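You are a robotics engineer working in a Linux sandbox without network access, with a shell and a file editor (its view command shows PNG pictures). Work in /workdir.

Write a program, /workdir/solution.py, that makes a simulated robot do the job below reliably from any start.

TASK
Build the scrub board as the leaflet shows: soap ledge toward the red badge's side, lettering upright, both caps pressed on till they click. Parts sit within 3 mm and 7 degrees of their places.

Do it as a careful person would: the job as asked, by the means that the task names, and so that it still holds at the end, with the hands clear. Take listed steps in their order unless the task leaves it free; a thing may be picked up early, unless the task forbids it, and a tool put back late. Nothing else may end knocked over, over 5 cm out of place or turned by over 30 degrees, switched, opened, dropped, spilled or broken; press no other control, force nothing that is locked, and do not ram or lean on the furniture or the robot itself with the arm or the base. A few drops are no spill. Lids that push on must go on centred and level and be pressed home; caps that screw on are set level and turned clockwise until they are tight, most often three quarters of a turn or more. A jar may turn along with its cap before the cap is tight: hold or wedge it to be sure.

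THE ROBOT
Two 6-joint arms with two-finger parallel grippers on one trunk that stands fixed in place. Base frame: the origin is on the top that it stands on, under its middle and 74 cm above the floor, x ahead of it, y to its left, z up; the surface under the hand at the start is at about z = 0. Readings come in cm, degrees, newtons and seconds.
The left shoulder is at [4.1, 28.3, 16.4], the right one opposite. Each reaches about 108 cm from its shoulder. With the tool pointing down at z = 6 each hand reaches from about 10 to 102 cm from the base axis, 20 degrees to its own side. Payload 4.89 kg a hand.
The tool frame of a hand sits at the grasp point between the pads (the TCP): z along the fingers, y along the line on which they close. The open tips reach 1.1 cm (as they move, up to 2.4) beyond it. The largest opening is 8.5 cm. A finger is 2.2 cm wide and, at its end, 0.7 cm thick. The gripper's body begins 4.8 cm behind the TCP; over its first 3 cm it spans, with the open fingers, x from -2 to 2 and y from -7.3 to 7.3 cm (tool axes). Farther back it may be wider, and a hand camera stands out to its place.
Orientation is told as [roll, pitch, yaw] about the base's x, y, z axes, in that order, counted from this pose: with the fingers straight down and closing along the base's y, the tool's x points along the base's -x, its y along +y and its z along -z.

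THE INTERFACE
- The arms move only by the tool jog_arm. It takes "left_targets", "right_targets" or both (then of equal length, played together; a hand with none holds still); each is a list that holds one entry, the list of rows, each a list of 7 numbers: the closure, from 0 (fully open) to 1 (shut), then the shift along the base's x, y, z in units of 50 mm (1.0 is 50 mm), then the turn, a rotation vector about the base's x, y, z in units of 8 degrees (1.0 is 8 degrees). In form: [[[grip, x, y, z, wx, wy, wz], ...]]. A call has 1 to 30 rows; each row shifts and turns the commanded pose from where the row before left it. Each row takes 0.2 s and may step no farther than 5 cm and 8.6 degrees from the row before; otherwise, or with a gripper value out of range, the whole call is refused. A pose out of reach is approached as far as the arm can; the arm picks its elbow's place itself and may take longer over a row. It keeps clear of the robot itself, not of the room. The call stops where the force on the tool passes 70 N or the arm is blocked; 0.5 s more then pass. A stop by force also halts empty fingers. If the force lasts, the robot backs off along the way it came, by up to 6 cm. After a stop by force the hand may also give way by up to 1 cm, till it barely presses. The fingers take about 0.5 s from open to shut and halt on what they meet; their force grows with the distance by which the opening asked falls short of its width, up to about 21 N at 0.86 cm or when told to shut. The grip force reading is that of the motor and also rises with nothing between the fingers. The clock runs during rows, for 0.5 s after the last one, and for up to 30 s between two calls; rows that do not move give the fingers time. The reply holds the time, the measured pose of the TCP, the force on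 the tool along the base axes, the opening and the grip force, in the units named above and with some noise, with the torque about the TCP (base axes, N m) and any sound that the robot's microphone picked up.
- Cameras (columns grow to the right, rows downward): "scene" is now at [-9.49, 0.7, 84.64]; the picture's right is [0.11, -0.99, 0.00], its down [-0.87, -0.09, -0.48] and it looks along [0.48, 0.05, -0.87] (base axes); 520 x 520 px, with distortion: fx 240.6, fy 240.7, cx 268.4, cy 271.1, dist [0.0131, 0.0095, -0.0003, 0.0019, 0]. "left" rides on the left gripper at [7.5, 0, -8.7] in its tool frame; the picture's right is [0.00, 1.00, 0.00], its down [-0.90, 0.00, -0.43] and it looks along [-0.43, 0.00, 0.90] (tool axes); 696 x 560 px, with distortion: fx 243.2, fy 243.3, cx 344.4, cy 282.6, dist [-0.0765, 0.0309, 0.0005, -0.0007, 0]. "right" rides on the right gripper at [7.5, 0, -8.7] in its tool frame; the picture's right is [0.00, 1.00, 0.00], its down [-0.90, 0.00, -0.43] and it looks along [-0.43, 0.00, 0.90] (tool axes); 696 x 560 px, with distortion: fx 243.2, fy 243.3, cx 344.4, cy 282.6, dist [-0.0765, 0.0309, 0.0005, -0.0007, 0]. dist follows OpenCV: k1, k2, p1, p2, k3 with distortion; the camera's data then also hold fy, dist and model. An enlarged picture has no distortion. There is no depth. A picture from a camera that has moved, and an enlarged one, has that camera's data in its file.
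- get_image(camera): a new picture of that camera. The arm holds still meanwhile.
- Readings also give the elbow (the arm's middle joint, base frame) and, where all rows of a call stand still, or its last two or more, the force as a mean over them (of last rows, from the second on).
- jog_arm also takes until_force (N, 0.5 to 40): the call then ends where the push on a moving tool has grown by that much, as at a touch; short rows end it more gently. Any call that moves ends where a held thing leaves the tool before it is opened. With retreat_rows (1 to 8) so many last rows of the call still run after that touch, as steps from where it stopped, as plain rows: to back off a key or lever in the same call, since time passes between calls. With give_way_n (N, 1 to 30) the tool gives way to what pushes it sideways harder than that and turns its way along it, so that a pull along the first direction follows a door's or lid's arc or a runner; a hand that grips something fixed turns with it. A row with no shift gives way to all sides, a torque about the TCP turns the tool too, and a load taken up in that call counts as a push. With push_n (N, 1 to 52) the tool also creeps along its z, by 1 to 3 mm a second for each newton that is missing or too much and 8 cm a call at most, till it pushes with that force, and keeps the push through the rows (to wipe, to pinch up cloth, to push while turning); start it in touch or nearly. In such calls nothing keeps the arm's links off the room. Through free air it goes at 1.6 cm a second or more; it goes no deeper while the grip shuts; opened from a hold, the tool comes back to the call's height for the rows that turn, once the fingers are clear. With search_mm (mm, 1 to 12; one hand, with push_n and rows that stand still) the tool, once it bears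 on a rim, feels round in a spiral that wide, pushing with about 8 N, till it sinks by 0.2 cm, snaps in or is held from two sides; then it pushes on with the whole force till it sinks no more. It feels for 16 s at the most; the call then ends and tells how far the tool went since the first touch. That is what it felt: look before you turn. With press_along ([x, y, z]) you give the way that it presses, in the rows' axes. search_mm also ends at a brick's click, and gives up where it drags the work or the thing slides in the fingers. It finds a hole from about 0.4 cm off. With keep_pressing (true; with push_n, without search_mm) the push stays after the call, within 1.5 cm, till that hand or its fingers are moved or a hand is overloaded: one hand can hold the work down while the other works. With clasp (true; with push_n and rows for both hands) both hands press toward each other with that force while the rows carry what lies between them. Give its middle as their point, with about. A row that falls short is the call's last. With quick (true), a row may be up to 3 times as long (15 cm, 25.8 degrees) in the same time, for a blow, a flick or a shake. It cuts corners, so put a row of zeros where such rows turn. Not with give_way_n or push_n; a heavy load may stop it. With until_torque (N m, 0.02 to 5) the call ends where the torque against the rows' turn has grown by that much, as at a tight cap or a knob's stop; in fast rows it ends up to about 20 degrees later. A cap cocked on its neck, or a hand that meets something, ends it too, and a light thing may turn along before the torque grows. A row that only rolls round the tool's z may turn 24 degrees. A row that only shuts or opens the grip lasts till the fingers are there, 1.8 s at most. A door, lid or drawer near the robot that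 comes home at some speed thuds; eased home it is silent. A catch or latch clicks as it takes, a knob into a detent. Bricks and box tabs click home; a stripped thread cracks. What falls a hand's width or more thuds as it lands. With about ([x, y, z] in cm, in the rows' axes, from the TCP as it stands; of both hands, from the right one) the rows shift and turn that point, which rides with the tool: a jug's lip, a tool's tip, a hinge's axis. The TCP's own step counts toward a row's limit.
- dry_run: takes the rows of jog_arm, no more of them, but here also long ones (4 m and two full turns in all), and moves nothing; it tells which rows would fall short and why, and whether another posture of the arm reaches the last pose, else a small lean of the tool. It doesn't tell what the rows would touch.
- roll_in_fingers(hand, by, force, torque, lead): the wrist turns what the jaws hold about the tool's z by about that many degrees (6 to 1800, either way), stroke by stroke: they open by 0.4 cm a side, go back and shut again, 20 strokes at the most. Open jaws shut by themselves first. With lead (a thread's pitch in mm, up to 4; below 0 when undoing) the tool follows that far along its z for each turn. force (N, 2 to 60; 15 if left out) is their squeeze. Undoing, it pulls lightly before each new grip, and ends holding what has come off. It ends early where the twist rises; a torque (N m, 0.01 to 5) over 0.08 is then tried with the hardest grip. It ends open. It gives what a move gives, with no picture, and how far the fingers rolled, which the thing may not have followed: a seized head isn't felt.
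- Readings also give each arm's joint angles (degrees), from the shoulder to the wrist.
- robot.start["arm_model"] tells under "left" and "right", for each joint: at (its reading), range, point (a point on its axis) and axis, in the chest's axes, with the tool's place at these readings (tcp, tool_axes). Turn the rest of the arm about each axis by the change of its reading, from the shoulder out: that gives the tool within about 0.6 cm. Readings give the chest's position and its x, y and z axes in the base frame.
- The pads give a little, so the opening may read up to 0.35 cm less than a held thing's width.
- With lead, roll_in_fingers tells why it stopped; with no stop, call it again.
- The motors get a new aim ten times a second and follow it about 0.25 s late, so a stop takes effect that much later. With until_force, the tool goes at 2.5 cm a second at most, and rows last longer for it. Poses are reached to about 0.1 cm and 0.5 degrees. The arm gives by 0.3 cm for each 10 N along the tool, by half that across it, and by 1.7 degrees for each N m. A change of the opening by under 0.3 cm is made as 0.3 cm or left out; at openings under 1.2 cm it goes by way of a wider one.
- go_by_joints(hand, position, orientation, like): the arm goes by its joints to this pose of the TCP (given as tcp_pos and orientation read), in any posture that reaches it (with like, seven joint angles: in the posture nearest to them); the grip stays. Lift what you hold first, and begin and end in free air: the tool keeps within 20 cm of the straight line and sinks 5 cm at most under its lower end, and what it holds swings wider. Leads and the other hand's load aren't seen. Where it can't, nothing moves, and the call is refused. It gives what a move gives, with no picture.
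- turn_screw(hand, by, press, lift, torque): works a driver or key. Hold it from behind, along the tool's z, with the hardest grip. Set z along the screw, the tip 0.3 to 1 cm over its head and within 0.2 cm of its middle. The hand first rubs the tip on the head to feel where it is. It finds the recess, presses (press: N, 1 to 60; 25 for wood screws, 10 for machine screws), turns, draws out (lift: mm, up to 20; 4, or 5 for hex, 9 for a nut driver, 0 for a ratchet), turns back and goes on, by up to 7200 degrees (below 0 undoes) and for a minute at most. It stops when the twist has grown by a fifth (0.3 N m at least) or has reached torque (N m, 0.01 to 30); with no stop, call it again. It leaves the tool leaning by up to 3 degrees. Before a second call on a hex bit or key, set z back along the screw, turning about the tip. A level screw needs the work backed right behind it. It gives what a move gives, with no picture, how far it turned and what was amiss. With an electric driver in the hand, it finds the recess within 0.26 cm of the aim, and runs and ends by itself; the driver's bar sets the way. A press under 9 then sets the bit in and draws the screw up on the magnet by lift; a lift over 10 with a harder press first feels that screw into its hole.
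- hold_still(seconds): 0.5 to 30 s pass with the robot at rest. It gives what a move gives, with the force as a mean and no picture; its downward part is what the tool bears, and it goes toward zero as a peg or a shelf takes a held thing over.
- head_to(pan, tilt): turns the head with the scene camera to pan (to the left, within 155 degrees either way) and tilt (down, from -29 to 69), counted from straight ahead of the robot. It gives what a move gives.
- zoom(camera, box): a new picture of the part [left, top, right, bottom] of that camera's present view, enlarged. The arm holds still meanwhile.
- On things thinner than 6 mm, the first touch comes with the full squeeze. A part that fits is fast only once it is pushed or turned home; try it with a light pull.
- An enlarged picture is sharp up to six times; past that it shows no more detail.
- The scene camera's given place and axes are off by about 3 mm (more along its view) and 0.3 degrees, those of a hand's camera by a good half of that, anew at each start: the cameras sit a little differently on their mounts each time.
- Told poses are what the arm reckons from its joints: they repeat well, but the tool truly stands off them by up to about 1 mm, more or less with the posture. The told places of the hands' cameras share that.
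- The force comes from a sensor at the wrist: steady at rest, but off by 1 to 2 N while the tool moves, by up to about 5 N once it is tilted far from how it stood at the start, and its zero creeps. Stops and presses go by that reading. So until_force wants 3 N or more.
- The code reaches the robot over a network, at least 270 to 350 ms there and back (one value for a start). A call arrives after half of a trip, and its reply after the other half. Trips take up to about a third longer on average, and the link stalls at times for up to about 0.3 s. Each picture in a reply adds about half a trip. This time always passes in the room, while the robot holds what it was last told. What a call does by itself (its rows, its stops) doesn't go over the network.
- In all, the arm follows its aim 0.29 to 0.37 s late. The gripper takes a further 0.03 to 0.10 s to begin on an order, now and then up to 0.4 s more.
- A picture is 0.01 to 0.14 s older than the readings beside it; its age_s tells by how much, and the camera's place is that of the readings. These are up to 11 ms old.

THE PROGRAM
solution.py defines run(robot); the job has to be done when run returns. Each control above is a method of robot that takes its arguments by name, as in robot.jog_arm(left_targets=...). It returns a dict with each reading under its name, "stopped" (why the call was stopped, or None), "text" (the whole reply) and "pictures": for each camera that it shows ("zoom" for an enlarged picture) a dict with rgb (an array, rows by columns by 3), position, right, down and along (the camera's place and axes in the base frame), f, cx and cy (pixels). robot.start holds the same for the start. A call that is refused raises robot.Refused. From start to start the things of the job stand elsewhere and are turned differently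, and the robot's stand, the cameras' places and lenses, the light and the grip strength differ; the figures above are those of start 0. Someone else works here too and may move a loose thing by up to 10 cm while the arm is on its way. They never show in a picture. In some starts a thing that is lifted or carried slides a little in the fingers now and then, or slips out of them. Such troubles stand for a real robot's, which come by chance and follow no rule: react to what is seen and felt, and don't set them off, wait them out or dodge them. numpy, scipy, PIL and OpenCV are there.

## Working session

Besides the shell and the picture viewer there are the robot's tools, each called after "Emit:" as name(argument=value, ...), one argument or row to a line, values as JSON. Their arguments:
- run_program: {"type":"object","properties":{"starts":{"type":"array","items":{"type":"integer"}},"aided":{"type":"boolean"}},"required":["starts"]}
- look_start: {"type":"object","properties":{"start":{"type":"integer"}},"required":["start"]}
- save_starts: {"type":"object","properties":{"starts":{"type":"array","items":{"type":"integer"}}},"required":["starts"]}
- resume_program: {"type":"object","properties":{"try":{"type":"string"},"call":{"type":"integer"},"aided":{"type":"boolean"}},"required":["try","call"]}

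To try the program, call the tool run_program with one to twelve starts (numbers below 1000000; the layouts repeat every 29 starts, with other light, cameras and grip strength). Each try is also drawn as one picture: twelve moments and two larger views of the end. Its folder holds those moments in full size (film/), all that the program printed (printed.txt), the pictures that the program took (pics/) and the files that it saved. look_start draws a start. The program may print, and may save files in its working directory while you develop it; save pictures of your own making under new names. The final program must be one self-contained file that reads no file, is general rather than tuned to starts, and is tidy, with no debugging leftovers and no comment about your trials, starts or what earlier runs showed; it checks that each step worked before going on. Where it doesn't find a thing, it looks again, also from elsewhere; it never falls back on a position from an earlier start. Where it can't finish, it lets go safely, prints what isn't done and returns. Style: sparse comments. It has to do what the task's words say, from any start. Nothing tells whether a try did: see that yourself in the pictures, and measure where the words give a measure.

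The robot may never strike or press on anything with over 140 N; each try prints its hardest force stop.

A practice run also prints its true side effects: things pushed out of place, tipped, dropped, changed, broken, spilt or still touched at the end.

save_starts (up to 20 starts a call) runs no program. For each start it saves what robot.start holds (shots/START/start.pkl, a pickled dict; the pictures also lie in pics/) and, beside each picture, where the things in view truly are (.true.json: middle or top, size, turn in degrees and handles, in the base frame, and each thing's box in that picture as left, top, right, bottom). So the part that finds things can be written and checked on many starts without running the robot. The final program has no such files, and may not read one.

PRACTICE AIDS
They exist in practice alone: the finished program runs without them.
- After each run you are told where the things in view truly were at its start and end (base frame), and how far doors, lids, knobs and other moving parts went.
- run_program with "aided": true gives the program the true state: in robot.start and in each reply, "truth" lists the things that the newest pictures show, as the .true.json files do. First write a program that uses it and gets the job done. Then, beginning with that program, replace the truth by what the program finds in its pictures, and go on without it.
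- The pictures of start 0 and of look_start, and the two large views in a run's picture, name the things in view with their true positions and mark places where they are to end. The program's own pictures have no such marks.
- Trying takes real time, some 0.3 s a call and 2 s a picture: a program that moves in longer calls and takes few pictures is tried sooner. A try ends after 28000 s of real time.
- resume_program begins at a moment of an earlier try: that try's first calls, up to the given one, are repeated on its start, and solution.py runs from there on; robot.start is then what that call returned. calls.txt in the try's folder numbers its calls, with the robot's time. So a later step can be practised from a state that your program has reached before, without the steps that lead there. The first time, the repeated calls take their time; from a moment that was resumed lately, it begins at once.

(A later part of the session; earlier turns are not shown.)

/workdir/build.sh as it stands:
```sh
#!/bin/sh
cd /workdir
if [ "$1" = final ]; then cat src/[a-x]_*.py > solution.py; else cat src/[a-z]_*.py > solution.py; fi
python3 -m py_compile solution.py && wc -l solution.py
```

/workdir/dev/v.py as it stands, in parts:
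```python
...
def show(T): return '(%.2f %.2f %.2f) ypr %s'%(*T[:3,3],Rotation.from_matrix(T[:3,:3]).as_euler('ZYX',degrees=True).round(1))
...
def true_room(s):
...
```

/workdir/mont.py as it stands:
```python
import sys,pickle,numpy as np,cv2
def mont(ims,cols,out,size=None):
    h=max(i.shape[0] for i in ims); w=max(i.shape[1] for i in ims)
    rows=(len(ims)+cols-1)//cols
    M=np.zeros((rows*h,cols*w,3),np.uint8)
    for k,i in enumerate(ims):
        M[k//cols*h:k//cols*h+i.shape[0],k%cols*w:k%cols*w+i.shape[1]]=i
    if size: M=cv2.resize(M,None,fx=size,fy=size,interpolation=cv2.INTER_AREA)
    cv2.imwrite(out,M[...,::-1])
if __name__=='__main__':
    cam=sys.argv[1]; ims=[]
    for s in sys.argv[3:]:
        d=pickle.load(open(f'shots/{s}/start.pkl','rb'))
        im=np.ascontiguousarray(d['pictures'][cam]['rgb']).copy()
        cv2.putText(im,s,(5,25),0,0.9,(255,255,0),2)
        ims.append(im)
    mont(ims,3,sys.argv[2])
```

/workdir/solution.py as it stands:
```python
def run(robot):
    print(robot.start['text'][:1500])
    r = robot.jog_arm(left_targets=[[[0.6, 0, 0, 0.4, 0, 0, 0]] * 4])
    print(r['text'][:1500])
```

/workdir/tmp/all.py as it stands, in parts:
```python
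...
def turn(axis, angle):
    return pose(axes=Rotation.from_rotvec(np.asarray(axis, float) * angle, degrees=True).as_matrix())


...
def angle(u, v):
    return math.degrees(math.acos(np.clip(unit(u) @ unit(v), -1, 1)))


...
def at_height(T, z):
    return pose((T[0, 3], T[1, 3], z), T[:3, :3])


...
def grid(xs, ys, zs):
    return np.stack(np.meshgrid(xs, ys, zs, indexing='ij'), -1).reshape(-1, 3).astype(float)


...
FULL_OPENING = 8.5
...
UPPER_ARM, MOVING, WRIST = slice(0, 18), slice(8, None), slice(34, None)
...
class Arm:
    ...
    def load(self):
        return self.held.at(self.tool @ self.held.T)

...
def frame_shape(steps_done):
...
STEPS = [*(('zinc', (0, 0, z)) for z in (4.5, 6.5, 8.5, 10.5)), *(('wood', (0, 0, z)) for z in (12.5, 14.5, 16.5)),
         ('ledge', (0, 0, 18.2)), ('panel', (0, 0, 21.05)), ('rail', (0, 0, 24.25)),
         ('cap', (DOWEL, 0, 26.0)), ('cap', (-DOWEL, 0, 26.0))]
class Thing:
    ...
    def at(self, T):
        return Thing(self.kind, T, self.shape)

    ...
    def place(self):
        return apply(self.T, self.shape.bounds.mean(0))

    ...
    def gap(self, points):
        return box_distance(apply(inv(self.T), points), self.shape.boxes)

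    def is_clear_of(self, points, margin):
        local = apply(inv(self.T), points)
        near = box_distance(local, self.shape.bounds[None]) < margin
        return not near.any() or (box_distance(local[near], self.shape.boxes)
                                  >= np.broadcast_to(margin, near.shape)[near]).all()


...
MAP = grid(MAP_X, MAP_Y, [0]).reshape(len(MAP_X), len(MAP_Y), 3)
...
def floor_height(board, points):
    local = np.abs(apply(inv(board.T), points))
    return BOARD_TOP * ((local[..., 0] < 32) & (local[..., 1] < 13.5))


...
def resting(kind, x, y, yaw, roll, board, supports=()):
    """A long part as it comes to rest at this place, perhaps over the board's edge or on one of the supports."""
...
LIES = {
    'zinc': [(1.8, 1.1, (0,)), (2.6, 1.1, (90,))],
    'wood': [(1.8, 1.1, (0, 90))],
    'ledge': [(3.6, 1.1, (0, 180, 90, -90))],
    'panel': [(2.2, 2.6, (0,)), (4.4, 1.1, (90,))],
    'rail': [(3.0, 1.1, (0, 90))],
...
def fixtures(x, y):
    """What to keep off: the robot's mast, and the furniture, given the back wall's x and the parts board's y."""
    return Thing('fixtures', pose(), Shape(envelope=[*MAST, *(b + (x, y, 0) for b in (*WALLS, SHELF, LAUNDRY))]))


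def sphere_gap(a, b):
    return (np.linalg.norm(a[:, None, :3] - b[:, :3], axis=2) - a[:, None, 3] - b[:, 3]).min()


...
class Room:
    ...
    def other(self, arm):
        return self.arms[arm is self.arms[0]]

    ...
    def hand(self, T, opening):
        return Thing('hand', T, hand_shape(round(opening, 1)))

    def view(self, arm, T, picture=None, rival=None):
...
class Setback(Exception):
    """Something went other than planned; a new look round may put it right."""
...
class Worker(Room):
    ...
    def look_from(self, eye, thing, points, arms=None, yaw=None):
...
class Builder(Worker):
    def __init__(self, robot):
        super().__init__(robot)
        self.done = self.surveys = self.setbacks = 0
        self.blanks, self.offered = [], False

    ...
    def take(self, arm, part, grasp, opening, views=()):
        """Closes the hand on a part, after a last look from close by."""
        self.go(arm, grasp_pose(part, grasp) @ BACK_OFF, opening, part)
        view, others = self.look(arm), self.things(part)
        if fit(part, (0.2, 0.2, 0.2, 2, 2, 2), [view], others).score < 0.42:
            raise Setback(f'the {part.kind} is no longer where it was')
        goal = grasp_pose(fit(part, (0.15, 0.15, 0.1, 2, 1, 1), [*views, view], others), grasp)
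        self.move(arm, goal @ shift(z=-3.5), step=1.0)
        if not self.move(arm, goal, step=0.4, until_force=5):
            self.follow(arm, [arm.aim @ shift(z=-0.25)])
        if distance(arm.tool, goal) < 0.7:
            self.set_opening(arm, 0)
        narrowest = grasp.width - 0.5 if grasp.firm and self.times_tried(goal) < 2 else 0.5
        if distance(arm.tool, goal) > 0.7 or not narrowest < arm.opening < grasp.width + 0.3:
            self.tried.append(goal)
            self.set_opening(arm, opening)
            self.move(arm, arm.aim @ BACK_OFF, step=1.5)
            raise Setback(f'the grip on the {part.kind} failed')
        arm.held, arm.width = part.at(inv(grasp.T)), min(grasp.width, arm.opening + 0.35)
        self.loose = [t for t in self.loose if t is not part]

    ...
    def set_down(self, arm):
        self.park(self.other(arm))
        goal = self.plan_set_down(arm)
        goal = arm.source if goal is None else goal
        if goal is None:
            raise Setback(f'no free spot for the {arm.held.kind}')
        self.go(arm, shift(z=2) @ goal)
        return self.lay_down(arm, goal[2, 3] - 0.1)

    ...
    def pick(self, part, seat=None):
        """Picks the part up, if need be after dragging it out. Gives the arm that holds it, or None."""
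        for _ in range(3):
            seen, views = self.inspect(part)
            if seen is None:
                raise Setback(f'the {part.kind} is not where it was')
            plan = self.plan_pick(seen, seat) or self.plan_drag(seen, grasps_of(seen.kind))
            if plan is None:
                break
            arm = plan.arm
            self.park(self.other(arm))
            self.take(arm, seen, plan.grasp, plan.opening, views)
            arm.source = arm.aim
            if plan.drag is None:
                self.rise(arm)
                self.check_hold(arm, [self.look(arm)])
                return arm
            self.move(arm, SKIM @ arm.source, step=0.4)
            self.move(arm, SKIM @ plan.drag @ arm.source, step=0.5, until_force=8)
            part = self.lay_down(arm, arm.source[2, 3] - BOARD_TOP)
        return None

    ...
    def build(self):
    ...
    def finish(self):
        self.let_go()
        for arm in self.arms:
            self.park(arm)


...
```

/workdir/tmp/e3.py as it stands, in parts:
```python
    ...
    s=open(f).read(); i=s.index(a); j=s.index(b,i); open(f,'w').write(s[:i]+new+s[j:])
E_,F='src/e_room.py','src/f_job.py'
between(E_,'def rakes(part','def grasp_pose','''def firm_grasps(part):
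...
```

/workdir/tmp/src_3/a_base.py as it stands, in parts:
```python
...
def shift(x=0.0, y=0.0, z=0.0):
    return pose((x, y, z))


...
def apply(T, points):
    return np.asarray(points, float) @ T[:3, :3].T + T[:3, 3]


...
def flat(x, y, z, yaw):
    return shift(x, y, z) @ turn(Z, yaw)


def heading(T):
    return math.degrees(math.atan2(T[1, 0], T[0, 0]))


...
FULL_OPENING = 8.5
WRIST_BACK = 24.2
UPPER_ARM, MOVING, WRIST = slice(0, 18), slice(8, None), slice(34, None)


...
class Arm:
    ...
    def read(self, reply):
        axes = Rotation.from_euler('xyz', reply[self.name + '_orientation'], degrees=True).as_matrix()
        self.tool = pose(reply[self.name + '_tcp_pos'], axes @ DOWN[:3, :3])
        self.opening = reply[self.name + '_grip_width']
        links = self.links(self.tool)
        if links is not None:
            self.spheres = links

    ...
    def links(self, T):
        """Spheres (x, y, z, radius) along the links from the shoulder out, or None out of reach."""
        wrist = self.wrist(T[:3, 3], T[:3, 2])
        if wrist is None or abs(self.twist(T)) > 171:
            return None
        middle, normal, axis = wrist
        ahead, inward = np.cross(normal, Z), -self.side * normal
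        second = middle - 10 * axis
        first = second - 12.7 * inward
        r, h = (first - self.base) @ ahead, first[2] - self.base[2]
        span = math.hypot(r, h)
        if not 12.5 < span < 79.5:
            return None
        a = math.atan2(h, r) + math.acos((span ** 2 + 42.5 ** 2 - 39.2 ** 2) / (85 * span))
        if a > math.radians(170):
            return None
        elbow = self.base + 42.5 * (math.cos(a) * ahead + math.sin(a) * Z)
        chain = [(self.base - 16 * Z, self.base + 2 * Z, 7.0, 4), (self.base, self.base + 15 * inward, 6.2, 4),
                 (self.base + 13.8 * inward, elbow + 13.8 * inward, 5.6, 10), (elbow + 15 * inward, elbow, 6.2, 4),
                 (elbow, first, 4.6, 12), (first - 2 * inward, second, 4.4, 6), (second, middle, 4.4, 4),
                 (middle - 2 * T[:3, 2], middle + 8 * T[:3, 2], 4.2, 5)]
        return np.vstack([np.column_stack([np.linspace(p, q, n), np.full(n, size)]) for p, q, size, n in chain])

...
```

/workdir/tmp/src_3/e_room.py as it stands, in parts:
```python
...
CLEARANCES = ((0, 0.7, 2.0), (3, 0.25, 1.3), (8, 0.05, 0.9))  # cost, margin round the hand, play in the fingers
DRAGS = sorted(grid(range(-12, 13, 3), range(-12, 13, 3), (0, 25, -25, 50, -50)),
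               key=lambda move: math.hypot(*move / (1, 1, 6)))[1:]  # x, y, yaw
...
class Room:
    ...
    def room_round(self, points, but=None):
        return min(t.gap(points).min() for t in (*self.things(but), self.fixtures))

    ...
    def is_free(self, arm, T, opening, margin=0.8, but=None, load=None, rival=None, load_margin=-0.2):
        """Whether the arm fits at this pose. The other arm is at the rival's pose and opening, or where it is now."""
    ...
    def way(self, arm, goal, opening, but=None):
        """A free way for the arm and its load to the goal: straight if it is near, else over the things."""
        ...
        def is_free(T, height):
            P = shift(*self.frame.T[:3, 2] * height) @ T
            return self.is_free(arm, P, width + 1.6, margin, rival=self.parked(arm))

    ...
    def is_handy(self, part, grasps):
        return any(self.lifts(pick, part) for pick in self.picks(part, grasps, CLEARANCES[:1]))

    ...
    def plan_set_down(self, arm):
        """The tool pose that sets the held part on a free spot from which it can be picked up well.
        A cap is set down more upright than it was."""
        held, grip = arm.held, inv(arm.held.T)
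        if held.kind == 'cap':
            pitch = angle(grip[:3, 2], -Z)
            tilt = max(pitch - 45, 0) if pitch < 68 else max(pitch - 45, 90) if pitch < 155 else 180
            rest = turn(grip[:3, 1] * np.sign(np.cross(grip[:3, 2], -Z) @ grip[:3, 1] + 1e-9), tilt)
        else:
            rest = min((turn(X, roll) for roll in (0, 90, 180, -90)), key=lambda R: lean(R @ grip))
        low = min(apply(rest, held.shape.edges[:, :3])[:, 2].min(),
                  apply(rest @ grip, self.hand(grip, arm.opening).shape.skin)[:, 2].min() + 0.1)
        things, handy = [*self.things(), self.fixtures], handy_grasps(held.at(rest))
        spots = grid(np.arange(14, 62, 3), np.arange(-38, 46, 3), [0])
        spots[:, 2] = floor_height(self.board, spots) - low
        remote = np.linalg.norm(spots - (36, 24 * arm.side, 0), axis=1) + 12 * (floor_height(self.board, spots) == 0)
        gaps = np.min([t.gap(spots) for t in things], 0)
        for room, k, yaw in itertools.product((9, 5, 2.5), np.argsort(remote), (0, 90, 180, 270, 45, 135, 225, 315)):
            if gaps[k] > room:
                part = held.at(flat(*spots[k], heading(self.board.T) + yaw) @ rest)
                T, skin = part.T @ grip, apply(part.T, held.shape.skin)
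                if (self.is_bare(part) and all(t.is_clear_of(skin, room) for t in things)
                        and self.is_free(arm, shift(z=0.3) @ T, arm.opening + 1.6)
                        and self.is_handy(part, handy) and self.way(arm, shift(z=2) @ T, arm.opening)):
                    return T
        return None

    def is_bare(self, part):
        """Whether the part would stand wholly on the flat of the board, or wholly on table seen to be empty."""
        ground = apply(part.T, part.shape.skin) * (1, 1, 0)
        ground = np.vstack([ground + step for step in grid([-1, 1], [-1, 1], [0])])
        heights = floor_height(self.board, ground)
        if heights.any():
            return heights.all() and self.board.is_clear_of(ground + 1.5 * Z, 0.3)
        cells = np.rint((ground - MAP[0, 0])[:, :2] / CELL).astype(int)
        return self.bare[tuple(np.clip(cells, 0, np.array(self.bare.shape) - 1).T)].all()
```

```bash
cd /workdir && python3 - <<'E'
p='src/a_base.py'; s=open(p).read()
old="""        if not 12.5 < span < 79.5:
            return None
"""
new="""        if not 12.5 < span < 79.5 or r > LONGEST_REACH:
            return None
"""
assert old in s; s=s.replace(old,new)
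old="""WRIST_BACK = 24.2
"""
new="""WRIST_BACK = 24.2
LONGEST_REACH = 66.5  # of the wrist: keeps the elbow high, and the hand able to rise straight to the height of travel
"""
assert old in s; s=s.replace(old,new)
open(p,'w').write(s)
p='src/e_room.py'; s=open(p).read()
old=s[s.index("        gaps = np.min([t.gap(spots) for t in things], 0)"):s.index("    def is_bare(self, part):")]
new="""        gaps = np.min([t.gap(spots) for t in things], 0)
        options = sorted((remote[k] + cost, k, room) for cost, room in ROOMS for k in np.flatnonzero(gaps > room))
        for (_, k, room), yaw in itertools.product(options, (0, 90, 180, 270, 45, 135, 225, 315)):
            part = held.at(flat(*spots[k], heading(self.board.T) + yaw) @ rest)
            T = part.T @ grip
            if (self.is_bare(part) and self.room_round(apply(part.T, held.shape.skin)) > room
                    and self.is_free(arm, shift(z=0.3) @ T, arm.opening + 1.6)
                    and self.is_handy(part, handy) and self.way(arm, shift(z=2) @ T, arm.opening)):
                return T
        return None

"""
s=s.replace(old,new)
old="""DRAGS = sorted("""
new="""ROOMS = ((0, 9), (30, 5), (70, 2.5))  # cost, free room round a part that is set down
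DRAGS = sorted("""
s=s.replace(old,new,1)
open(p,'w').write(s)
E
./resume_build.sh 3; sed -n '/def plan_set_down/,/def is_bare/p' src/e_room.py
```

```text
2020 solution.py
    def plan_set_down(self, arm):
        """The tool pose that sets the held part on a free spot from which it can be picked up well.
        A cap is set down more upright than it was."""
        held, grip = arm.held, inv(arm.held.T)
        if held.kind == 'cap':
            pitch = angle(grip[:3, 2], -Z)
            tilt = max(pitch - 45, 0) if pitch < 68 else max(pitch - 45, 90) if pitch < 155 else 180
            rest = turn(grip[:3, 1] * np.sign(np.cross(grip[:3, 2], -Z) @ grip[:3, 1] + 1e-9), tilt)
        else:
            rest = min((turn(X, roll) for roll in (0, 90, 180, -90)), key=lambda R: lean(R @ grip))
        low = min(apply(rest, held.shape.edges[:, :3])[:, 2].min(),
                  apply(rest @ grip, self.hand(grip, arm.opening).shape.skin)[:, 2].min() + 0.1)
        things, handy = [*self.things(), self.fixtures], handy_grasps(held.at(rest))
        spots = grid(np.arange(14, 62, 3), np.arange(-38, 46, 3), [0])
        spots[:, 2] = floor_height(self.board, spots) - low
        remote = np.linalg.norm(spots - (36, 24 * arm.side, 0), axis=1) + 12 * (floor_height(self.board, spots) == 0)
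        gaps = np.min([t.gap(spots) for t in things], 0)
        options = sorted((remote[k] + cost, k, room) for cost, room in ROOMS for k in np.flatnonzero(gaps > room))
        for (_, k, room), yaw in itertools.product(options, (0, 90, 180, 270, 45, 135, 225, 315)):
            part = held.at(flat(*spots[k], heading(self.board.T) + yaw) @ rest)
            T = part.T @ grip
            if (self.is_bare(part) and self.room_round(apply(part.T, held.shape.skin)) > room
                    and self.is_free(arm, shift(z=0.3) @ T, arm.opening + 1.6)
                    and self.is_handy(part, handy) and self.way(arm, shift(z=2) @ T, arm.opening)):
                return T
        return None

    def is_bare(self, part):
```

Emit:
resume_program(
  try="045_start1064",
  call=147,
)

```text
start 1064: the program ran to its end; ended at 1373 s after 400 calls; force stops 0; side effects: none; picture: runs/047_start1064/film.png
truly, at the start (base frame, cm): scrub board frame middle [25.5, 2.3, 14.0], turned -88.0 degrees; zinc slat middle [9.5, 26.5, 1.7], turned 39.0 degrees; zinc slat middle [21.0, -20.0, 1.9], turned -88.0 degrees; zinc slat middle [24.7, 34.0, 1.9], turned 93.0 degrees; zinc slat middle [15.4, -20.2, 1.9], turned -88.0 degrees; wooden slat middle [19.4, 24.3, 1.9], turned -88.0 degrees; wooden slat middle [26.6, -19.9, 1.9], turned -88.0 degrees; wooden slat middle [30.2, 24.7, 1.9], turned -88.0 degrees; soap ledge middle [34.5, -19.6, 1.9], turned -88.0 degrees; head panel middle [42.6, 17.9, 0.6], turned -99.0 degrees; crown rail middle [14.5, 2.0, 1.6], turned -88.0 degrees; dowel cap middle [42.6, -14.8, 1.2], turned -148.0 degrees; dowel cap middle [36.5, 3.3, 2.0], turned -90.0 degrees; scrub board leaflet middle [53.8, -28.4, 13.3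], turned -88.0 degrees; filter board middle [50.0, -2.0, 68.5], turned -90.0 degrees; black peg middle [50.7, 59.0, 0.8], turned -82.0 degrees
truly, at the end (base frame, cm): scrub board frame middle [25.5, 2.3, 14.0], turned -88.0 degrees; zinc slat middle [25.5, 2.3, 11.5], turned 92.0 degrees; zinc slat middle [25.5, 2.3, 5.5], turned -88.0 degrees; zinc slat middle [25.5, 2.3, 9.5], turned -88.0 degrees; zinc slat middle [25.6, 2.4, 7.5], turned -88.0 degrees; wooden slat middle [25.5, 2.3, 17.5], turned -88.0 degrees; wooden slat middle [25.5, 2.4, 13.5], turned -89.0 degrees; wooden slat middle [25.5, 2.3, 15.5], turned -88.0 degrees; soap ledge middle [24.3, 2.3, 19.4], turned -88.0 degrees; head panel middle [25.5, 2.3, 22.1], turned 92.0 degrees; crown rail middle [25.5, 2.3, 25.2], turned 92.0 degrees; dowel cap middle [25.8, -6.8, 27.1], turned -133.0 degrees; dowel cap middle [25.2, 11.5, 27.0], turned -91.0 degrees; scrub board leaflet middle [53.8, -28.4, 13.3], turned -88.0 degrees; black peg middle [50.7, 59.0, 0.8], turned -82.0 degrees; folded orange t-shirt middle [25.1, 64.0, 3.1], turned -89.0 degrees
Step 5: the wood is no longer where it was.
The scrub board is built.
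cpu 109 MB 597
```

```bash
cd /workdir && grep -n "plan_set_down\|put_aside\|hand_over\|Step\|would meet\|reach" runs/047_start1064/log.txt | cut -c1-220; cp tmp/final_3.py solution.py; ls dev; cat dev/v.py | sed -n 20,80p; cat tmp/cover1.txt | head -40
```

```text
26:Step 5: the wood is no longer where it was.
83:  #233 hand_over [left, [0, 0, 21.05]] -> right 
103:  #289 plan_set_down [right] -> (32.02 -22.77 4.16|91.7 3.2 -180.0) 
108:  #308 plan_set_down [right] -> (30.71 -21.74 3.90|136.9 42.0 -179.8) 
113:  #326 plan_set_down [right] -> (32.03 -24.47 3.83|-88.2 45.0 -180.0) 
barmap.py
bench.py
calib.py
calls.py
capb.py
capmap.py
capset.py
captouch.py
cover.py
ed.py
ends.py
faces.py
holdb.py
holdb_make.py
holds.py
lib0.py
logviews.py
nolog.py
r.py
v.py
KIND={'scrub board frame':'frame','scrub board leaflet':'leaflet','scrubber parts board':'board','dowel cap':'cap','wooden slat':'wood','zinc slat':'zinc','soap ledge':'ledge','head panel':'panel','crown rail':'rail'}
def truth_of(start,extra=()):
    th={}
    for s in (start%29,start%29+29):
        for f in glob.glob(f'/workdir/shots/{s}/pics/000_*.true.json'):
            for t in json.load(open(f))['things']: th[(t['name'],tuple(t['centre']))]=t
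    for t in extra:
        if not any(k[0]==t['name'] and np.linalg.norm(np.subtract(k[1],t['centre']))<0.5 for k in th): th[(t['name'],tuple(t['centre']))]=t
    out=[]
    for t in th.values():
        if t['name'] in KIND and not any(o['name']==t['name'] and np.linalg.norm(np.subtract(o['centre'],t['centre']))<0.5 for o in out): out.append(dict(t,kind=KIND[t['name']]))
    return out
def true_room(s):
    st=pickle.load(open(f'/workdir/shots/{s%29}/start.pkl','rb')); R=Room(st); tr=truth_of(s,json.load(open(f'/workdir/tmp/truth{s%29}.json')) if os.path.exists(f'/workdir/tmp/truth{s%29}.json') else ())
    one=lambda k:next((t for t in tr if t['kind']==k),None)
    f=one('frame'); b=one('board') or dict(centre=apply(flat(*one('ledge')['centre'],one('ledge')['yaw']),[-22.2,-8.3,0]),yaw=one('ledge')['yaw']); l=one('leaflet')
    R.board=Thing('board',flat(*b['centre'][:2],0,b['yaw']))
    T=flat(*f['centre'][:2],0,f['yaw']); a,c=floor_height(R.board,apply(T,[[-8.8,0,0],[8.8,0,0]]))
    R.frame=Thing('frame',at_height(T,(a+c)/2)@turn(Y,math.degrees((a-c)/17.6)),frame_shape(0))
    lc=(*l['centre'][:2],l['yaw']) if l else (b['centre'][0]+27,b['centre'][1]-31,-90)
    R.leaflet=Thing('leaflet',flat(lc[0],lc[1],0.45,lc[2])@shift(0,-9.65,0)@turn(X,-30))
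    for t in tr:
        if t['kind']=='cap': R.loose.append(Thing('cap',flat(*t['centre'],t['yaw'])@turn(X,t['tilt'])))
        elif t['kind'] in LIES: R.loose.append(resting(t['kind'],*t['centre'][:2],t['yaw'],90 if t['tilt']>60 else 0,R.board))
    for a in R.arms: a.tool=a.aim=a.home; a.spheres=a.links(a.home)
    return R
def topview(R,extra=(),S=7):
    im=np.full((int(75*S),int(100*S),3),235,np.uint8)
    px=lambda P:np.column_stack([(52-P[:,1])*S,(68-P[:,0])*S]).astype(np.int32)
    col=dict(board=(220,190,140),frame=(150,110,40),zinc=(130,130,140),wood=(110,60,30),ledge=(40,70,200),panel=(255,255,255),rail=(240,230,160),cap=(220,20,20),leaflet=(200,200,255),fixtures=(90,90,90),hand=(0,160,0))
    for t in [R.board,R.fixtures,*R.things(),*extra]:
        for b in t.shape.boxes:
            if t.kind=='fixtures' and b[0,2]>50: continue
            h=cv2.convexHull(px(apply(t.T,grid(*b.T))))
            if t.kind!='hand': cv2.fillConvexPoly(im,h,col[t.kind])
            cv2.polylines(im,[h],True,(0,0,0) if t.kind!='hand' else col['hand'],1)
    for a in R.arms: cv2.circle(im,tuple(px(a.base[None])[0]),int(6.4*S),(60,60,60),-1)
    return im
0 13 wood moved pick (36.41 35.39 1.90) ypr [-97.4   0.    0. ] rel [-27.  -1.   1.] 1s
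1 18 wood dropped pick (46.82 18.65 1.00) ypr [85.2  0.   0. ] rel [-11.  15.   0.] 0s
2 28 panel moved pick (43.32 23.94 3.10) ypr [-110.4    0.     0. ] rel [-21.   6.   2.] 1s
3 27 zinc moved pick (19.14 -25.33 1.00) ypr [-117.6    0.     0. ] rel [ 28. -18.   0.] 0s
4 28 panel dropped pick (56.39 28.62 0.60) ypr [-78.8   0.   90. ] rel [-26.  19.  -0.] 0s
5 23 zinc moved pick (22.29 -18.43 1.90) ypr [-71.9   0.    0. ] rel [ 26. -10.   1.] 0s
6 10 zinc dropped pick (23.46 9.74 1.55) ypr [123.2   0.   90. ] rel [-3. -8.  1.] 0s
7 10 zinc dropped pick (25.58 7.30 1.90) ypr [-123.5    0.     0. ] rel [-0. -6.  1.] 0s
8 3 cap moved pick (52.37 16.65 1.10) ypr [-126.3    0.  -180. ] rel [-13.  15.   0.] 1s
9 14 zinc dropped pick (31.82 -5.38 1.55) ypr [-61.  -0.  90.] rel [21. 20.  0.] 0s
10 20 zinc dropped pick (25.35 39.69 1.00) ypr [150.   0.   0.] rel [-37.   1.   0.] 0s
11 18 rail moved pick (17.33 11.38 1.44) ypr [-73.8  -2.3   6.8] rel [ -3. -15.   1.] 0s
12 20 cap moved pick (36.77 -2.21 2.00) ypr [137.2   0.    0. ] rel [ 5. 11.  1.] 1s
13 5 wood moved pick (31.52 29.68 1.90) ypr [116.3   0.    0. ] rel [ 4. 28.  1.] 0s
14 11 rail moved pick (16.28 1.77 0.70) ypr [-108.6    0.     0. ] rel [  1. -21.  -0.] 0s
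15 8 wood dropped pick (34.41 31.65 1.90) ypr [-131.    0.    0.] rel [-29.  -3.   1.] 0s
16 27 rail moved pick (20.95 -0.59 1.36) ypr [-63.7  -2.8   4.6] rel [  4. -16.   0.] 0s
17 4 wood dropped pick (32.42 -18.00 1.55) ypr [-147.4    0.    90. ] rel [21. -5.  1.] 0s
18 23 rail dropped pick (18.13 -6.75 1.54) ypr [-111.8    2.8    6.9] rel [ 15. -14.   1.] 0s
19 3 wood dropped pick (30.01 23.13 1.55) ypr [-53.1   0.   90. ] rel [-20.  -7.   1.] 0s
20 22 wood moved pick (31.03 -18.08 1.90) ypr [-118.6    0.     0. ] rel [26. -1.  1.] 0s
21 26 wood moved pick (31.62 -26.82 1.90) ypr [-99.   0.   0.] rel [30. -5.  1.] 0s
22 1 cap dropped NONE (40.55 18.92 2.00) ypr [ -0.4   0.  180. ] rel [-6.  3.  1.] 82s
23 9 wood moved pick (33.64 -19.45 1.90) ypr [-92.   0.   0.] rel [25. -3.  1.] 0s
24 24 cap moved pick (42.22 -12.05 2.00) ypr [76.1  0.  -0. ] rel [20. 10.  1.] 1s
25 26 zinc moved pick (29.78 -21.76 1.90) ypr [-115.9    0.     0. ] rel [25. -7.  1.] 0s
26 4 zinc dropped pick (12.68 20.56 1.00) ypr [77.  0.  0.] rel [-18. -24.   0.] 0s
27 23 wood dropped pick (23.93 5.85 1.90) ypr [-116.7    0.     0. ] rel [ 2. -8.  1.] 2s
28 27 cap moved pick (26.85 1.48 2.00) ypr [-60.1   0.    0. ] rel [  2. -10.   1.] 1s
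29 16 zinc moved pick (20.81 9.95 1.00) ypr [94.9  0.   0. ] rel [ -7. -17.   0.] 1s
30 12 zinc dropped pick (25.44 -15.69 1.55) ypr [-69.9   0.   90. ] rel [ 20. -10.   1.] 1s
31 5 zinc moved pick (22.24 -16.10 1.90) ypr [-62.1   0.    0. ] rel [ -7. -17.   1.] 1s
32 10 zinc moved aside (15.71 38.20 1.00) ypr [-100.    0.    0.] rel [-31. -16.   0.] 88s
33 20 ledge dropped pick (32.80 -13.74 3.88) ypr [-115.2    0.    90. ] rel [16.  7.  2.] 1s
34 8 zinc moved pick (16.36 24.60 1.48) ypr [-6.3 -3.4 -0. ] rel [-22. -21.   1.] 1s
35 27 panel dropped pick (48.17 8.57 1.50) ypr [-142.    0.   90.] rel [-6. 11.  1.] 1s
36 6 rail moved pick (13.35 -6.37 0.70) ypr [-91.1   0.    0. ] rel [  9. -19.  -0.] 1s
37 28 wood dropped pick (30.11 -17.91 1.90) ypr [-82.5   0.    0. ] rel [21. -7.  1.] 2s
38 23 cap dropped pick (35.24 10.41 2.00) ypr [-132.6    0.  -180. ] rel [-2.  3.  1.] 4s
39 16 wood moved pick (23.35 29.49 1.77) ypr [-69.5  -4.4  11.3] rel [-27. -14.   1.] 2s
```

```bash
cd /workdir && cat dev/cover.py; grep -n "^def \|^class " src/c_vision.py src/d_find.py; sed -n '/^def resting/,/^def /p' src/d_find.py; sed -n '/^class View/,/^def /p' src/c_vision.py; grep -n "^LIES" -A8 src/d_find.py
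```

```text
# planner coverage for moved or dropped parts: cover.py seed count
exec(open('/workdir/dev/v.py').read())
rng=np.random.default_rng(int(sys.argv[1])); order=['zinc','wood','ledge','panel','rail','cap']; bad=[]
for n in range(int(sys.argv[2])):
    s=int(rng.integers(29)); R=true_room(s); p=R.loose[rng.integers(len(R.loose))]
    k=[i for i,(kk,_) in enumerate(STEPS) if kk==p.kind][-1]
    R.frame=Thing('frame',R.frame.T,frame_shape(k)); R.loose=[t for t in R.loose if order.index(t.kind)>order.index(p.kind)]
    dropped=rng.random()<0.5
    for _ in range(200):
        a=rng.uniform(0,6.28); c=R.frame.place if dropped and rng.random()<0.6 else p.place
        x,y=c[:2]+rng.uniform(3,10)*np.array([math.cos(a),math.sin(a)]); yaw=heading(p.T)+rng.uniform(-30,30)*(2 if dropped else 1)
        if p.kind=='cap':
            tilt=rng.choice([0,90,90,180]) if dropped else angle(p.T[:3,2],Z)
            q=Thing('cap',flat(x,y,float(floor_height(R.board,np.array([x,y,0])))+1.1,rng.uniform(0,360))@turn(Y,tilt))
        else: q=resting(p.kind,x,y,yaw,rng.choice([r for *_,rs in LIES[p.kind] for r in rs]) if dropped else 90*(abs(p.T[2,2])<0.5),R.board)
        sk=apply(q.T,q.shape.skin)
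        if all(t.is_clear_of(sk,0.1 if dropped else 1.2) for t in [*R.things(),R.fixtures]) and R.board.is_clear_of(sk*(1,1,0)+1.5*Z,0.1) and min(np.linalg.norm((sk-a.base)[:,:2],axis=1).min() for a in R.arms)>7.5: break
    else: continue
    R.loose.append(q); t0=time.time()
    pl=R.plan_pick(q,STEPS[k][1]); how='pick' if pl else 'drag' if R.plan_drag(q) else 'NONE'
    if how=='NONE':
        keep=R.loose; R.loose=[q]
        if R.plan_pick(q) or R.plan_drag(q): how='aside'
        else: bad.append((s,k,q.kind,q.T,dropped)); pickle.dump(bad,open(f'/workdir/tmp/bad{sys.argv[1]}.pkl','wb'))
    print(n,s,q.kind,'dropped' if dropped else 'moved',how,show(q.T),'rel',apply(inv(R.frame.T),q.place).round(0),'%.0fs'%(time.time()-t0),flush=True)
src/c_vision.py:8:def nudge(change):
src/c_vision.py:12:class View:
src/c_vision.py:55:def sample(image, pixels):
src/c_vision.py:61:def visible_edges(thing, view, others):
src/c_vision.py:71:def edge_profiles(view, T, edges, reach, camera_reach=0.0):
src/c_vision.py:90:def peaks(slope):
src/c_vision.py:98:def balance(edges):
src/c_vision.py:104:def search(thing, doubt, views, others):
src/c_vision.py:127:def adjust(things, doubts, views, others=(), arms=(), shares=(1, 0.7, 0.5, 0.35, 0.2, 0.1, 0.05, 0)):
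src/c_vision.py:171:def fit(guess, doubt, views, others=()):
src/d_find.py:11:def ramp(values, low, high):
src/d_find.py:15:def table_colour(views):
src/d_find.py:25:def tints(view, points):
src/d_find.py:46:def floor_height(board, points):
src/d_find.py:51:class Chart:
src/d_find.py:79:def best_places(evidence, inside, around, yaws, count):
src/d_find.py:107:def rim(x, y, ends, sides):
src/d_find.py:112:def patch(x0, x1, y0, y1):
src/d_find.py:116:def colour_share(colour, points, views, others=()):
src/d_find.py:123:def best_of(things):
src/d_find.py:127:def find_board(views):
src/d_find.py:134:def find_wall(views, board):
src/d_find.py:143:def find_frame(shape, views, board):
src/d_find.py:158:def find_leaflet(views, board):
src/d_find.py:168:def resting(kind, x, y, yaw, roll, board, supports=()):
src/d_find.py:194:def body_points(thing):
src/d_find.py:199:def nearest_views(views, place, others, count=4):
src/d_find.py:205:def bar_guesses(kind, T, roll, board, others, tilt=0, lift=0):
src/d_find.py:214:def fit_bar(kind, x, y, yaw, rolls, views, board, others, thorough=False):
src/d_find.py:239:def find_bars(kind, count, views, board, others, charts, blanks):
src/d_find.py:255:def free_cells(things):
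src/d_find.py:261:def distinct(things):
src/d_find.py:266:def find_caps(views, others, charts):
src/d_find.py:276:def caps_on(frame, views):
src/d_find.py:289:def wrong_end(cap, views, others):
src/d_find.py:305:def fit_cap(place, views, board, others):
src/d_find.py:327:def fit_held_cap(cap, tool, views, others):
src/d_find.py:334:def fit_held_bar(bar, tool, views, others):
src/d_find.py:346:def lettering_up(panel, views, others):
src/d_find.py:359:def shows_seated(view, frame, kind, seat):
def resting(kind, x, y, yaw, roll, board, supports=()):
    """A long part as it comes to rest at this place, perhaps over the board's edge or on one of the supports."""
    body = turn(X, roll) @ shift(*-SHAPES[kind].bounds.mean(0))
    lows = np.vstack([grid(np.linspace(*b[:, 0], 33), np.linspace(*b[:, 1], 4), [b[:, 2].min()])
                      for b in apply(body, SHAPES[kind].solid)])
    ground = apply(flat(x, y, 0, yaw), lows * (1, 1, 0))
    floor = floor_height(board, ground)
    for thing, z in itertools.product([t for t in supports if t.gap(ground).min() < 2], np.arange(0.5, 4, 0.15)):
        floor = np.maximum(floor, z * (thing.gap(ground + z * Z) < 0.05))
    slopes = grid(np.linspace(-0.3, 0.3, 61), np.linspace(-0.4, 0.4, 21), [0])
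    heights = (floor - lows[:, 2] - slopes @ lows.T).max(1)
    k = np.argmin(heights + 0.02 * np.abs(slopes).sum(1))
    return Thing(kind, flat(x, y, heights[k], yaw) @ pose(axes=axes_from(Z - slopes[k], X)) @ body)


# For each way that a long part can lie: its width and half height on the chart, and its rolls about its length.
LIES = {
    'zinc': [(1.8, 1.1, (0,)), (2.6, 1.1, (90,))],
    'wood': [(1.8, 1.1, (0, 90))],
    'ledge': [(3.6, 1.1, (0, 180, 90, -90))],
    'panel': [(2.2, 2.6, (0,)), (4.4, 1.1, (90,))],
    'rail': [(3.0, 1.1, (0, 90))],
}
PROPS = ((0, 0), (-6, 0), (6, 0), (-12, 0), (12, 0), (0, 1.3), (0, 2.4))  # tilt, lift


def body_points(thing):
class View:
    """A picture of a hand's camera, or one that is only planned, with the robot's parts that hide things in it."""

    def __init__(self, picture, told, arm, tool, blockers, spheres):
        self.rgb, self.told = np.asarray(picture['rgb']), told
        self.focal = np.array([picture['f'], picture.get('fy', picture['f'])])
        self.middle = np.array([picture['cx'], picture['cy']])
        self.lens = picture.get('dist', np.zeros(5))
        self.arm, self.tool, self.blockers, self.spheres = arm, tool, blockers, spheres
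        self.correct()

    def soft(self):
        return cv2.GaussianBlur(self.rgb.astype(np.float32), (0, 0), 0.6)

    def correct(self):
        fix = nudge((self.arm.camera_fix.reshape(2, 3) @ self.tool[:3, :3].T).ravel())
        self.eye, self.axes = self.told[:3, 3] + fix[:3, 3], fix[:3, :3] @ self.told[:3, :3]

    def project(self, points):
        p = (points - self.eye) @ self.axes
        x, y = np.clip(p[:, :2] / np.maximum(p[:, 2:], 0.01), -3, 3).T
        k1, k2, p1, p2, k3 = self.lens
        r = np.minimum(x * x + y * y, 3.5)
        s = 1 + r * (k1 + r * (k2 + r * k3))
        return self.middle + self.focal * np.column_stack([x * s + 2 * p1 * x * y + p2 * (r + 2 * x * x),
                                                           y * s + 2 * p2 * x * y + p1 * (r + 2 * y * y)])

    def sees(self, points, things=()):
        pixels = self.project(points)
        seen = ((pixels > 3) & (pixels < np.array(self.rgb.shape[1::-1]) - 4)).all(1)
        seen &= (points - self.eye) @ self.axes[:, 2] > 1
        for thing in (*self.blockers, *things):
            back = inv(thing.T)
            seen[seen] = ~hidden_by(apply(back, points[seen]), apply(back, self.eye), thing.shape.boxes, 0.03)
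        rays, centres = points[seen] - self.eye, self.spheres[:, :3] - self.eye
        lengths = np.linalg.norm(rays, axis=1, keepdims=True)
        along = rays @ centres.T / lengths
        inside = (centres ** 2).sum(1) - along ** 2 < (self.spheres[:, 3] + 1) ** 2
        seen[seen] = ~((along > 0) & (along < lengths) & inside).any(1)
        return seen


def sample(image, pixels):
184:LIES = {
185-    'zinc': [(1.8, 1.1, (0,)), (2.6, 1.1, (90,))],
186-    'wood': [(1.8, 1.1, (0, 90))],
187-    'ledge': [(3.6, 1.1, (0, 180, 90, -90))],
188-    'panel': [(2.2, 2.6, (0,)), (4.4, 1.1, (90,))],
189-    'rail': [(3.0, 1.1, (0, 90))],
190-}
191-PROPS = ((0, 0), (-6, 0), (6, 0), (-12, 0), (12, 0), (0, 1.3), (0, 2.4))  # tilt, lift
192-
```

```bash
cd /workdir && cat > dev/logic.py <<'E'
# whole builds with true perception, slips and moved parts: logic.py first count [slip rate]
exec(open('/workdir/dev/v.py').read())
import traceback
SLIP=float(sys.argv[3]) if len(sys.argv)>3 else 0.012
V=os.environ.get('V')
def scored(t,s): t=t.at(t.T); t.score=s; return t
def fit(g,doubt,views,others=()):
    return scored(g,1.0 if g.kind=='frame' or any(a.held for a in S.arms) or S.twin(g) else 0.0)
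def table_colour(v): return 1
def shows_seated(view,frame,kind,seat): return S.seated>S.done
MOST_SETBACKS=int(os.environ.get('M',12))
def print(*a,_p=print,**k):
    if S is not None and S.running:
        S.said.append(' '.join(map(str,a)))
        if sys.exc_info()[0] not in (None,Setback): S.said.append(traceback.format_exc()); S.bad.append('EXC')
        if V: _p(*a,flush=True)
    else: _p(*a,**k)
S=None
class Sim(Builder):
    def __init__(self,seed):
        self.rng=np.random.default_rng(seed); self.layout=seed%29; R=true_room(self.layout)
        super().__init__(type('R',(),dict(start=pickle.load(open(f'/workdir/shots/{self.layout}/start.pkl','rb')))))
        self.R,self.W,self.seated,self.grip,self.said,self.bad,self.running,self.calls=R,list(R.loose),0,{},[],[],True,0
        k=collections.Counter(k for k,_ in STEPS)-collections.Counter(t.kind for t in self.W)
        for kind in k.elements(): self.W.append(self.land(Thing(kind,flat(32,22,1,-90)),15,False))
        for i,t in enumerate(self.W):
            if t.kind=='panel' and self.rng.random()<0.3 and abs(t.T[2,2])<0.5: self.W[i]=t.at(t.T@turn(Y,180))
    def twin(self,g): return next((t for t in self.W if t.kind==g.kind and np.linalg.norm(t.place-g.place)<1.2),None)
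    def land(self,p,far,dropped):
        R,rng=self.R,self.rng
        for n in range(600):
            a=rng.uniform(0,6.28); x,y=p.place[:2]+rng.uniform(0 if dropped else 3,far+n/40)*np.array([math.cos(a),math.sin(a)])
            yaw=heading(p.T)+rng.uniform(-30,30)
            if p.kind=='cap':
                tilt=rng.choice([0,90,90,180]) if dropped else angle(p.T[:3,2],Z)
                q=Thing('cap',flat(x,y,float(floor_height(R.board,np.array([x,y,0])))+1.1,rng.uniform(0,360))@turn(Y,tilt))
            else:
                roll=rng.choice([r for *_,rs in LIES[p.kind] for r in rs]) if dropped else max((0,90,180,-90),key=lambda r:(p.T@turn(X,-r))[2,2])
                q=resting(p.kind,x,y,yaw,roll,R.board,[R.frame] if dropped else [])
            sk=apply(q.T,q.shape.skin)
            if (all(t.is_clear_of(sk,0.1 if dropped else 1.2) for t in [*self.W,R.leaflet,R.fixtures] if t is not p) and R.frame.is_clear_of(sk,-0.15 if dropped else 1.2)
                and R.board.is_clear_of(sk*(1,1,0)+1.5*Z,0.1) and min(np.linalg.norm((sk-a.base)[:,:2],axis=1).min() for a in R.arms)>7.5): return q
        raise RuntimeError('no landing')
    def audit(self,arm,T):
        links=arm.links(T); why=None
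        if links is None: why='reach'
        else:
            pts=apply(T,self.hand(T,arm.opening).shape.skin); o=self.other(arm)
            for t in (self.R.frame,self.R.leaflet,self.R.fixtures,self.hand(o.tool,o.opening)):
                if not t.is_clear_of(pts,-0.35): why='hand-'+t.kind
                if not t.is_clear_of(links[MOVING,:3],links[MOVING,3]): why='link-'+t.kind
                if arm.held and not o.held and not t.is_clear_of(apply(T@arm.held.T,arm.held.shape.skin),-0.5): why='load-'+t.kind
            if sphere_gap(links[MOVING],o.spheres)<2.5: why='arms'
        if why:
            where='<'.join(f.name for f in traceback.extract_stack()[-3:-8:-1])
            if (why,where) not in self.bad:
                self.bad.append((why,where))
                if V: print('AUDIT',why,where,arm.name,show(T),self.done)
    def follow(self,arm,path,**o):
        self.calls+=1
        if self.calls>2500: raise RuntimeError('endless')
        arm.opening=max(FULL_OPENING*(1-arm.closure),self.grip.get(arm,0))
        for T in path:
            if np.abs(T-arm.aim).max()>1e-6: self.audit(arm,T)
            arm.aim=arm.tool=T; l=arm.links(T); arm.spheres=arm.spheres if l is None else l
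            if (arm.held and not self.other(arm).held and len(path)>3 and 'until_force' not in o and self.rng.random()<SLIP/6
                and self.rng.random()<(1 if self.R.frame.gap(arm.load().corners).min()>3 else 0.5)):
                p=arm.load(); arm.held=None; self.grip[arm]=0; arm.opening=0
                self.W.append(self.land(p,4,True)); raise Setback(f'the {p.kind} slipped out to {show(self.W[-1].T)}')
        return 'push_n' not in o
    def look(self,arm,points=None): return self.view(arm,arm.tool)
    def locate_fixed_things(self,views):
        self.board,self.fixtures=self.R.board,fixtures(self.R.board.place[0]+32,self.R.board.place[1]); self.R.fixtures=self.fixtures
        if self.frame is None:
            f=self.R.frame
            for arm in self.arms[::-1]:
                for side,yaw in ((1,0),(-1,180)): self.look_from(f.place+8*side*f.T[:3,1],f,f.corners,[arm],heading(f.T)+yaw)
            self.look_from(f.place-19*f.T[:3,1],f,apply(f.T,grid([-2.7,2.7],[-1.26],[2.1,2.7])))
            self.frame=f
        self.leaflet=self.R.leaflet
    def locate_parts(self,views):
        self.loose=[scored(t,0.8) for t in self.W]; P=MAP.reshape(-1,3)
        ok=(P[:,0]>10)&(np.abs(P[:,1])<50)
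        for a in self.arms: ok&=np.linalg.norm((P-a.base)[:,:2],axis=1)>11
        self.bare=ok.reshape(MAP.shape[:2])
    def disturb(self,part):
        t=self.twin(part)
        if t and self.rng.random()<SLIP*3 and t.place[2]<4: q=self.land(t,10,False); self.W=[q if u is t else u for u in self.W]
    def inspect(self,part):
        self.disturb(part)
        swing=heading(part.T)+(0,0,30,-30)[self.surveys%4]
        views=[self.look_from(part.place+apply(turn(Z,swing+a),13*X),part,part.corners) for a in ((0,120,240) if part.kind=='cap' else (90,270))]
        self.loose=[t for t in self.loose if t is not part]; t=self.twin(part)
        if t: t=scored(t,0.8); self.loose.append(t)
        return t,views
    def take(self,arm,part,grasp,opening,views=()):
        self.want=grasp.width
        super().take(arm,part,grasp,opening,views)
        if not self.other(arm).held: t=self.twin(part); self.W=[u for u in self.W if u is not t]
        if V: print(' take',arm.name,part.kind,show(part.T),'cost %.1f'%grasp.cost)
    def set_opening(self,arm,opening):
        self.grip[arm]=self.want if opening==0 and sys._getframe(1).f_code.co_name=='take' else 0
        super().set_opening(arm,opening)
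    def check_hold(self,arm,views): pass
    def track_frame(self,*a): pass
    def side_views(self,h): return []
    def clicked(self): return self.seated>self.done and self.pressed
    def press_cap(self,seat,arms):
        self.pressed=True; n=self.calls
        return super().press_cap(seat,arms)
    def release(self,arm):
        p=super().release(arm); self.pressed=False; who=sys._getframe(1).f_code.co_name
        if who=='insert': self.seated+=1; self.R.frame=Thing('frame',self.R.frame.T,frame_shape(self.seated-(p.kind=='cap')))
        elif who=='lay_down':
            x,y=p.place[:2]
            if p.kind=='cap':
                tilt=angle(p.T[:3,2],Z); tilt=0 if tilt<45 else 90 if tilt<135 else 180
                q=Thing('cap',flat(x,y,float(floor_height(self.R.board,np.array([x,y,0])))+1.1,math.degrees(math.atan2(p.T[1,2],p.T[0,2])))@turn(Y,tilt))
            else: q=resting(p.kind,x,y,heading(p.T),max((0,90,180,-90),key=lambda r:(p.T@turn(X,-r))[2,2]),self.R.board)
            self.W.append(q); p=q.at(q.T)
            if V: print(' laid',p.kind,show(q.T))
        return p
    def plan_rake(self,part):
        plan,depth=super().plan_rake(part); t=self.twin(part)
        if plan and t:
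            q=t.at(plan.drag@t.T); x,y=q.place[:2]
            q=(q.at(at_height(q.T,float(floor_height(self.R.board,np.array([x,y,0])))+1.1)) if q.kind=='cap' else
               resting(q.kind,x,y,heading(q.T),max((0,90,180,-90),key=lambda r:(q.T@turn(X,-r))[2,2]),self.R.board,[self.R.frame]))
            self.W=[q if u is t else u for u in self.W]
        return plan,depth
for seed in range(int(sys.argv[1]),int(sys.argv[1])+int(sys.argv[2])):
    t0=time.process_time(); S=None; S=Sim(seed)
    try: S.build(); S.finish()
    except Exception as e: S.bad.append(repr(e)); S.said.append(traceback.format_exc() if not isinstance(e,Setback) else '')
    S.running=False
    odd=[s for s in S.said if not any(w in s for w in ('slipped','no longer','not where'))]
    print(seed,'L%d'%S.layout,'OK' if S.done==12 else 'FAIL at %d'%S.done,'%.0fs'%(time.process_time()-t0),'moves',S.calls,'setbacks',len(S.said),dict(collections.Counter(odd)),S.bad,flush=True)
    if S.done<12: print('    frame',show(S.R.frame.T),[(t.kind,show(t.T)) for t in S.W if t.kind==STEPS[S.done][0]],flush=True)
E
export OMP_NUM_THREADS=1 OPENBLAS_NUM_THREADS=1; (timeout 280 python3 dev/logic.py 0 4 > tmp/l0.txt 2>&1 &) ; timeout 280 python3 dev/logic.py 20 4 > tmp/l1.txt 2>&1; cat tmp/l0.txt tmp/l1.txt
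```

```text
0 L0 OK 82s moves 227 setbacks 0 {} [('link-fixtures', 'go<park<survey<build<<module>'), ('link-fixtures', 'go<survey<build<<module>')]
1 L1 OK 92s moves 235 setbacks 0 {} [('link-fixtures', 'go<survey<build<<module>')]
2 L2 OK 88s moves 245 setbacks 1 {} [('link-fixtures', 'go<survey<build<<module>')]
20 L20 OK 127s moves 317 setbacks 2 {'Step 12: the cap had to be raked out.': 1} []
```

```bash
cd /workdir && sed -i "s/        if why:/        if why and self.surveys:/" dev/logic.py && ./build.sh final && cp solution.py tmp/final_4.py && mkdir -p tmp/src_4 && cp src/*.py tmp/src_4/ && awk 'length>120' solution.py; export OMP_NUM_THREADS=1 OPENBLAS_NUM_THREADS=1; nohup nice -n 10 python3 dev/logic.py 100 200 0.04 > tmp/l0.txt 2>&1 &
sleep 20; ps aux --sort=-rss | head -4 | cut -c1-150; free -m
```

```text
1931 solution.py
USER       PID %CPU %MEM    VSZ   RSS TTY      STAT START   TIME COMMAND
root         1  0.4  0.3  67388 14420 ?        S<Ll Dec27   5:02 /process_api --firecracker-init --addr 0.0.0.0:2024 --max-ws-buffer-size 32768 --bloc
               total        used        free      shared  buff/cache   available
Mem:            3984         446        3352          13         451        3538
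Swap:              0           0           0
```

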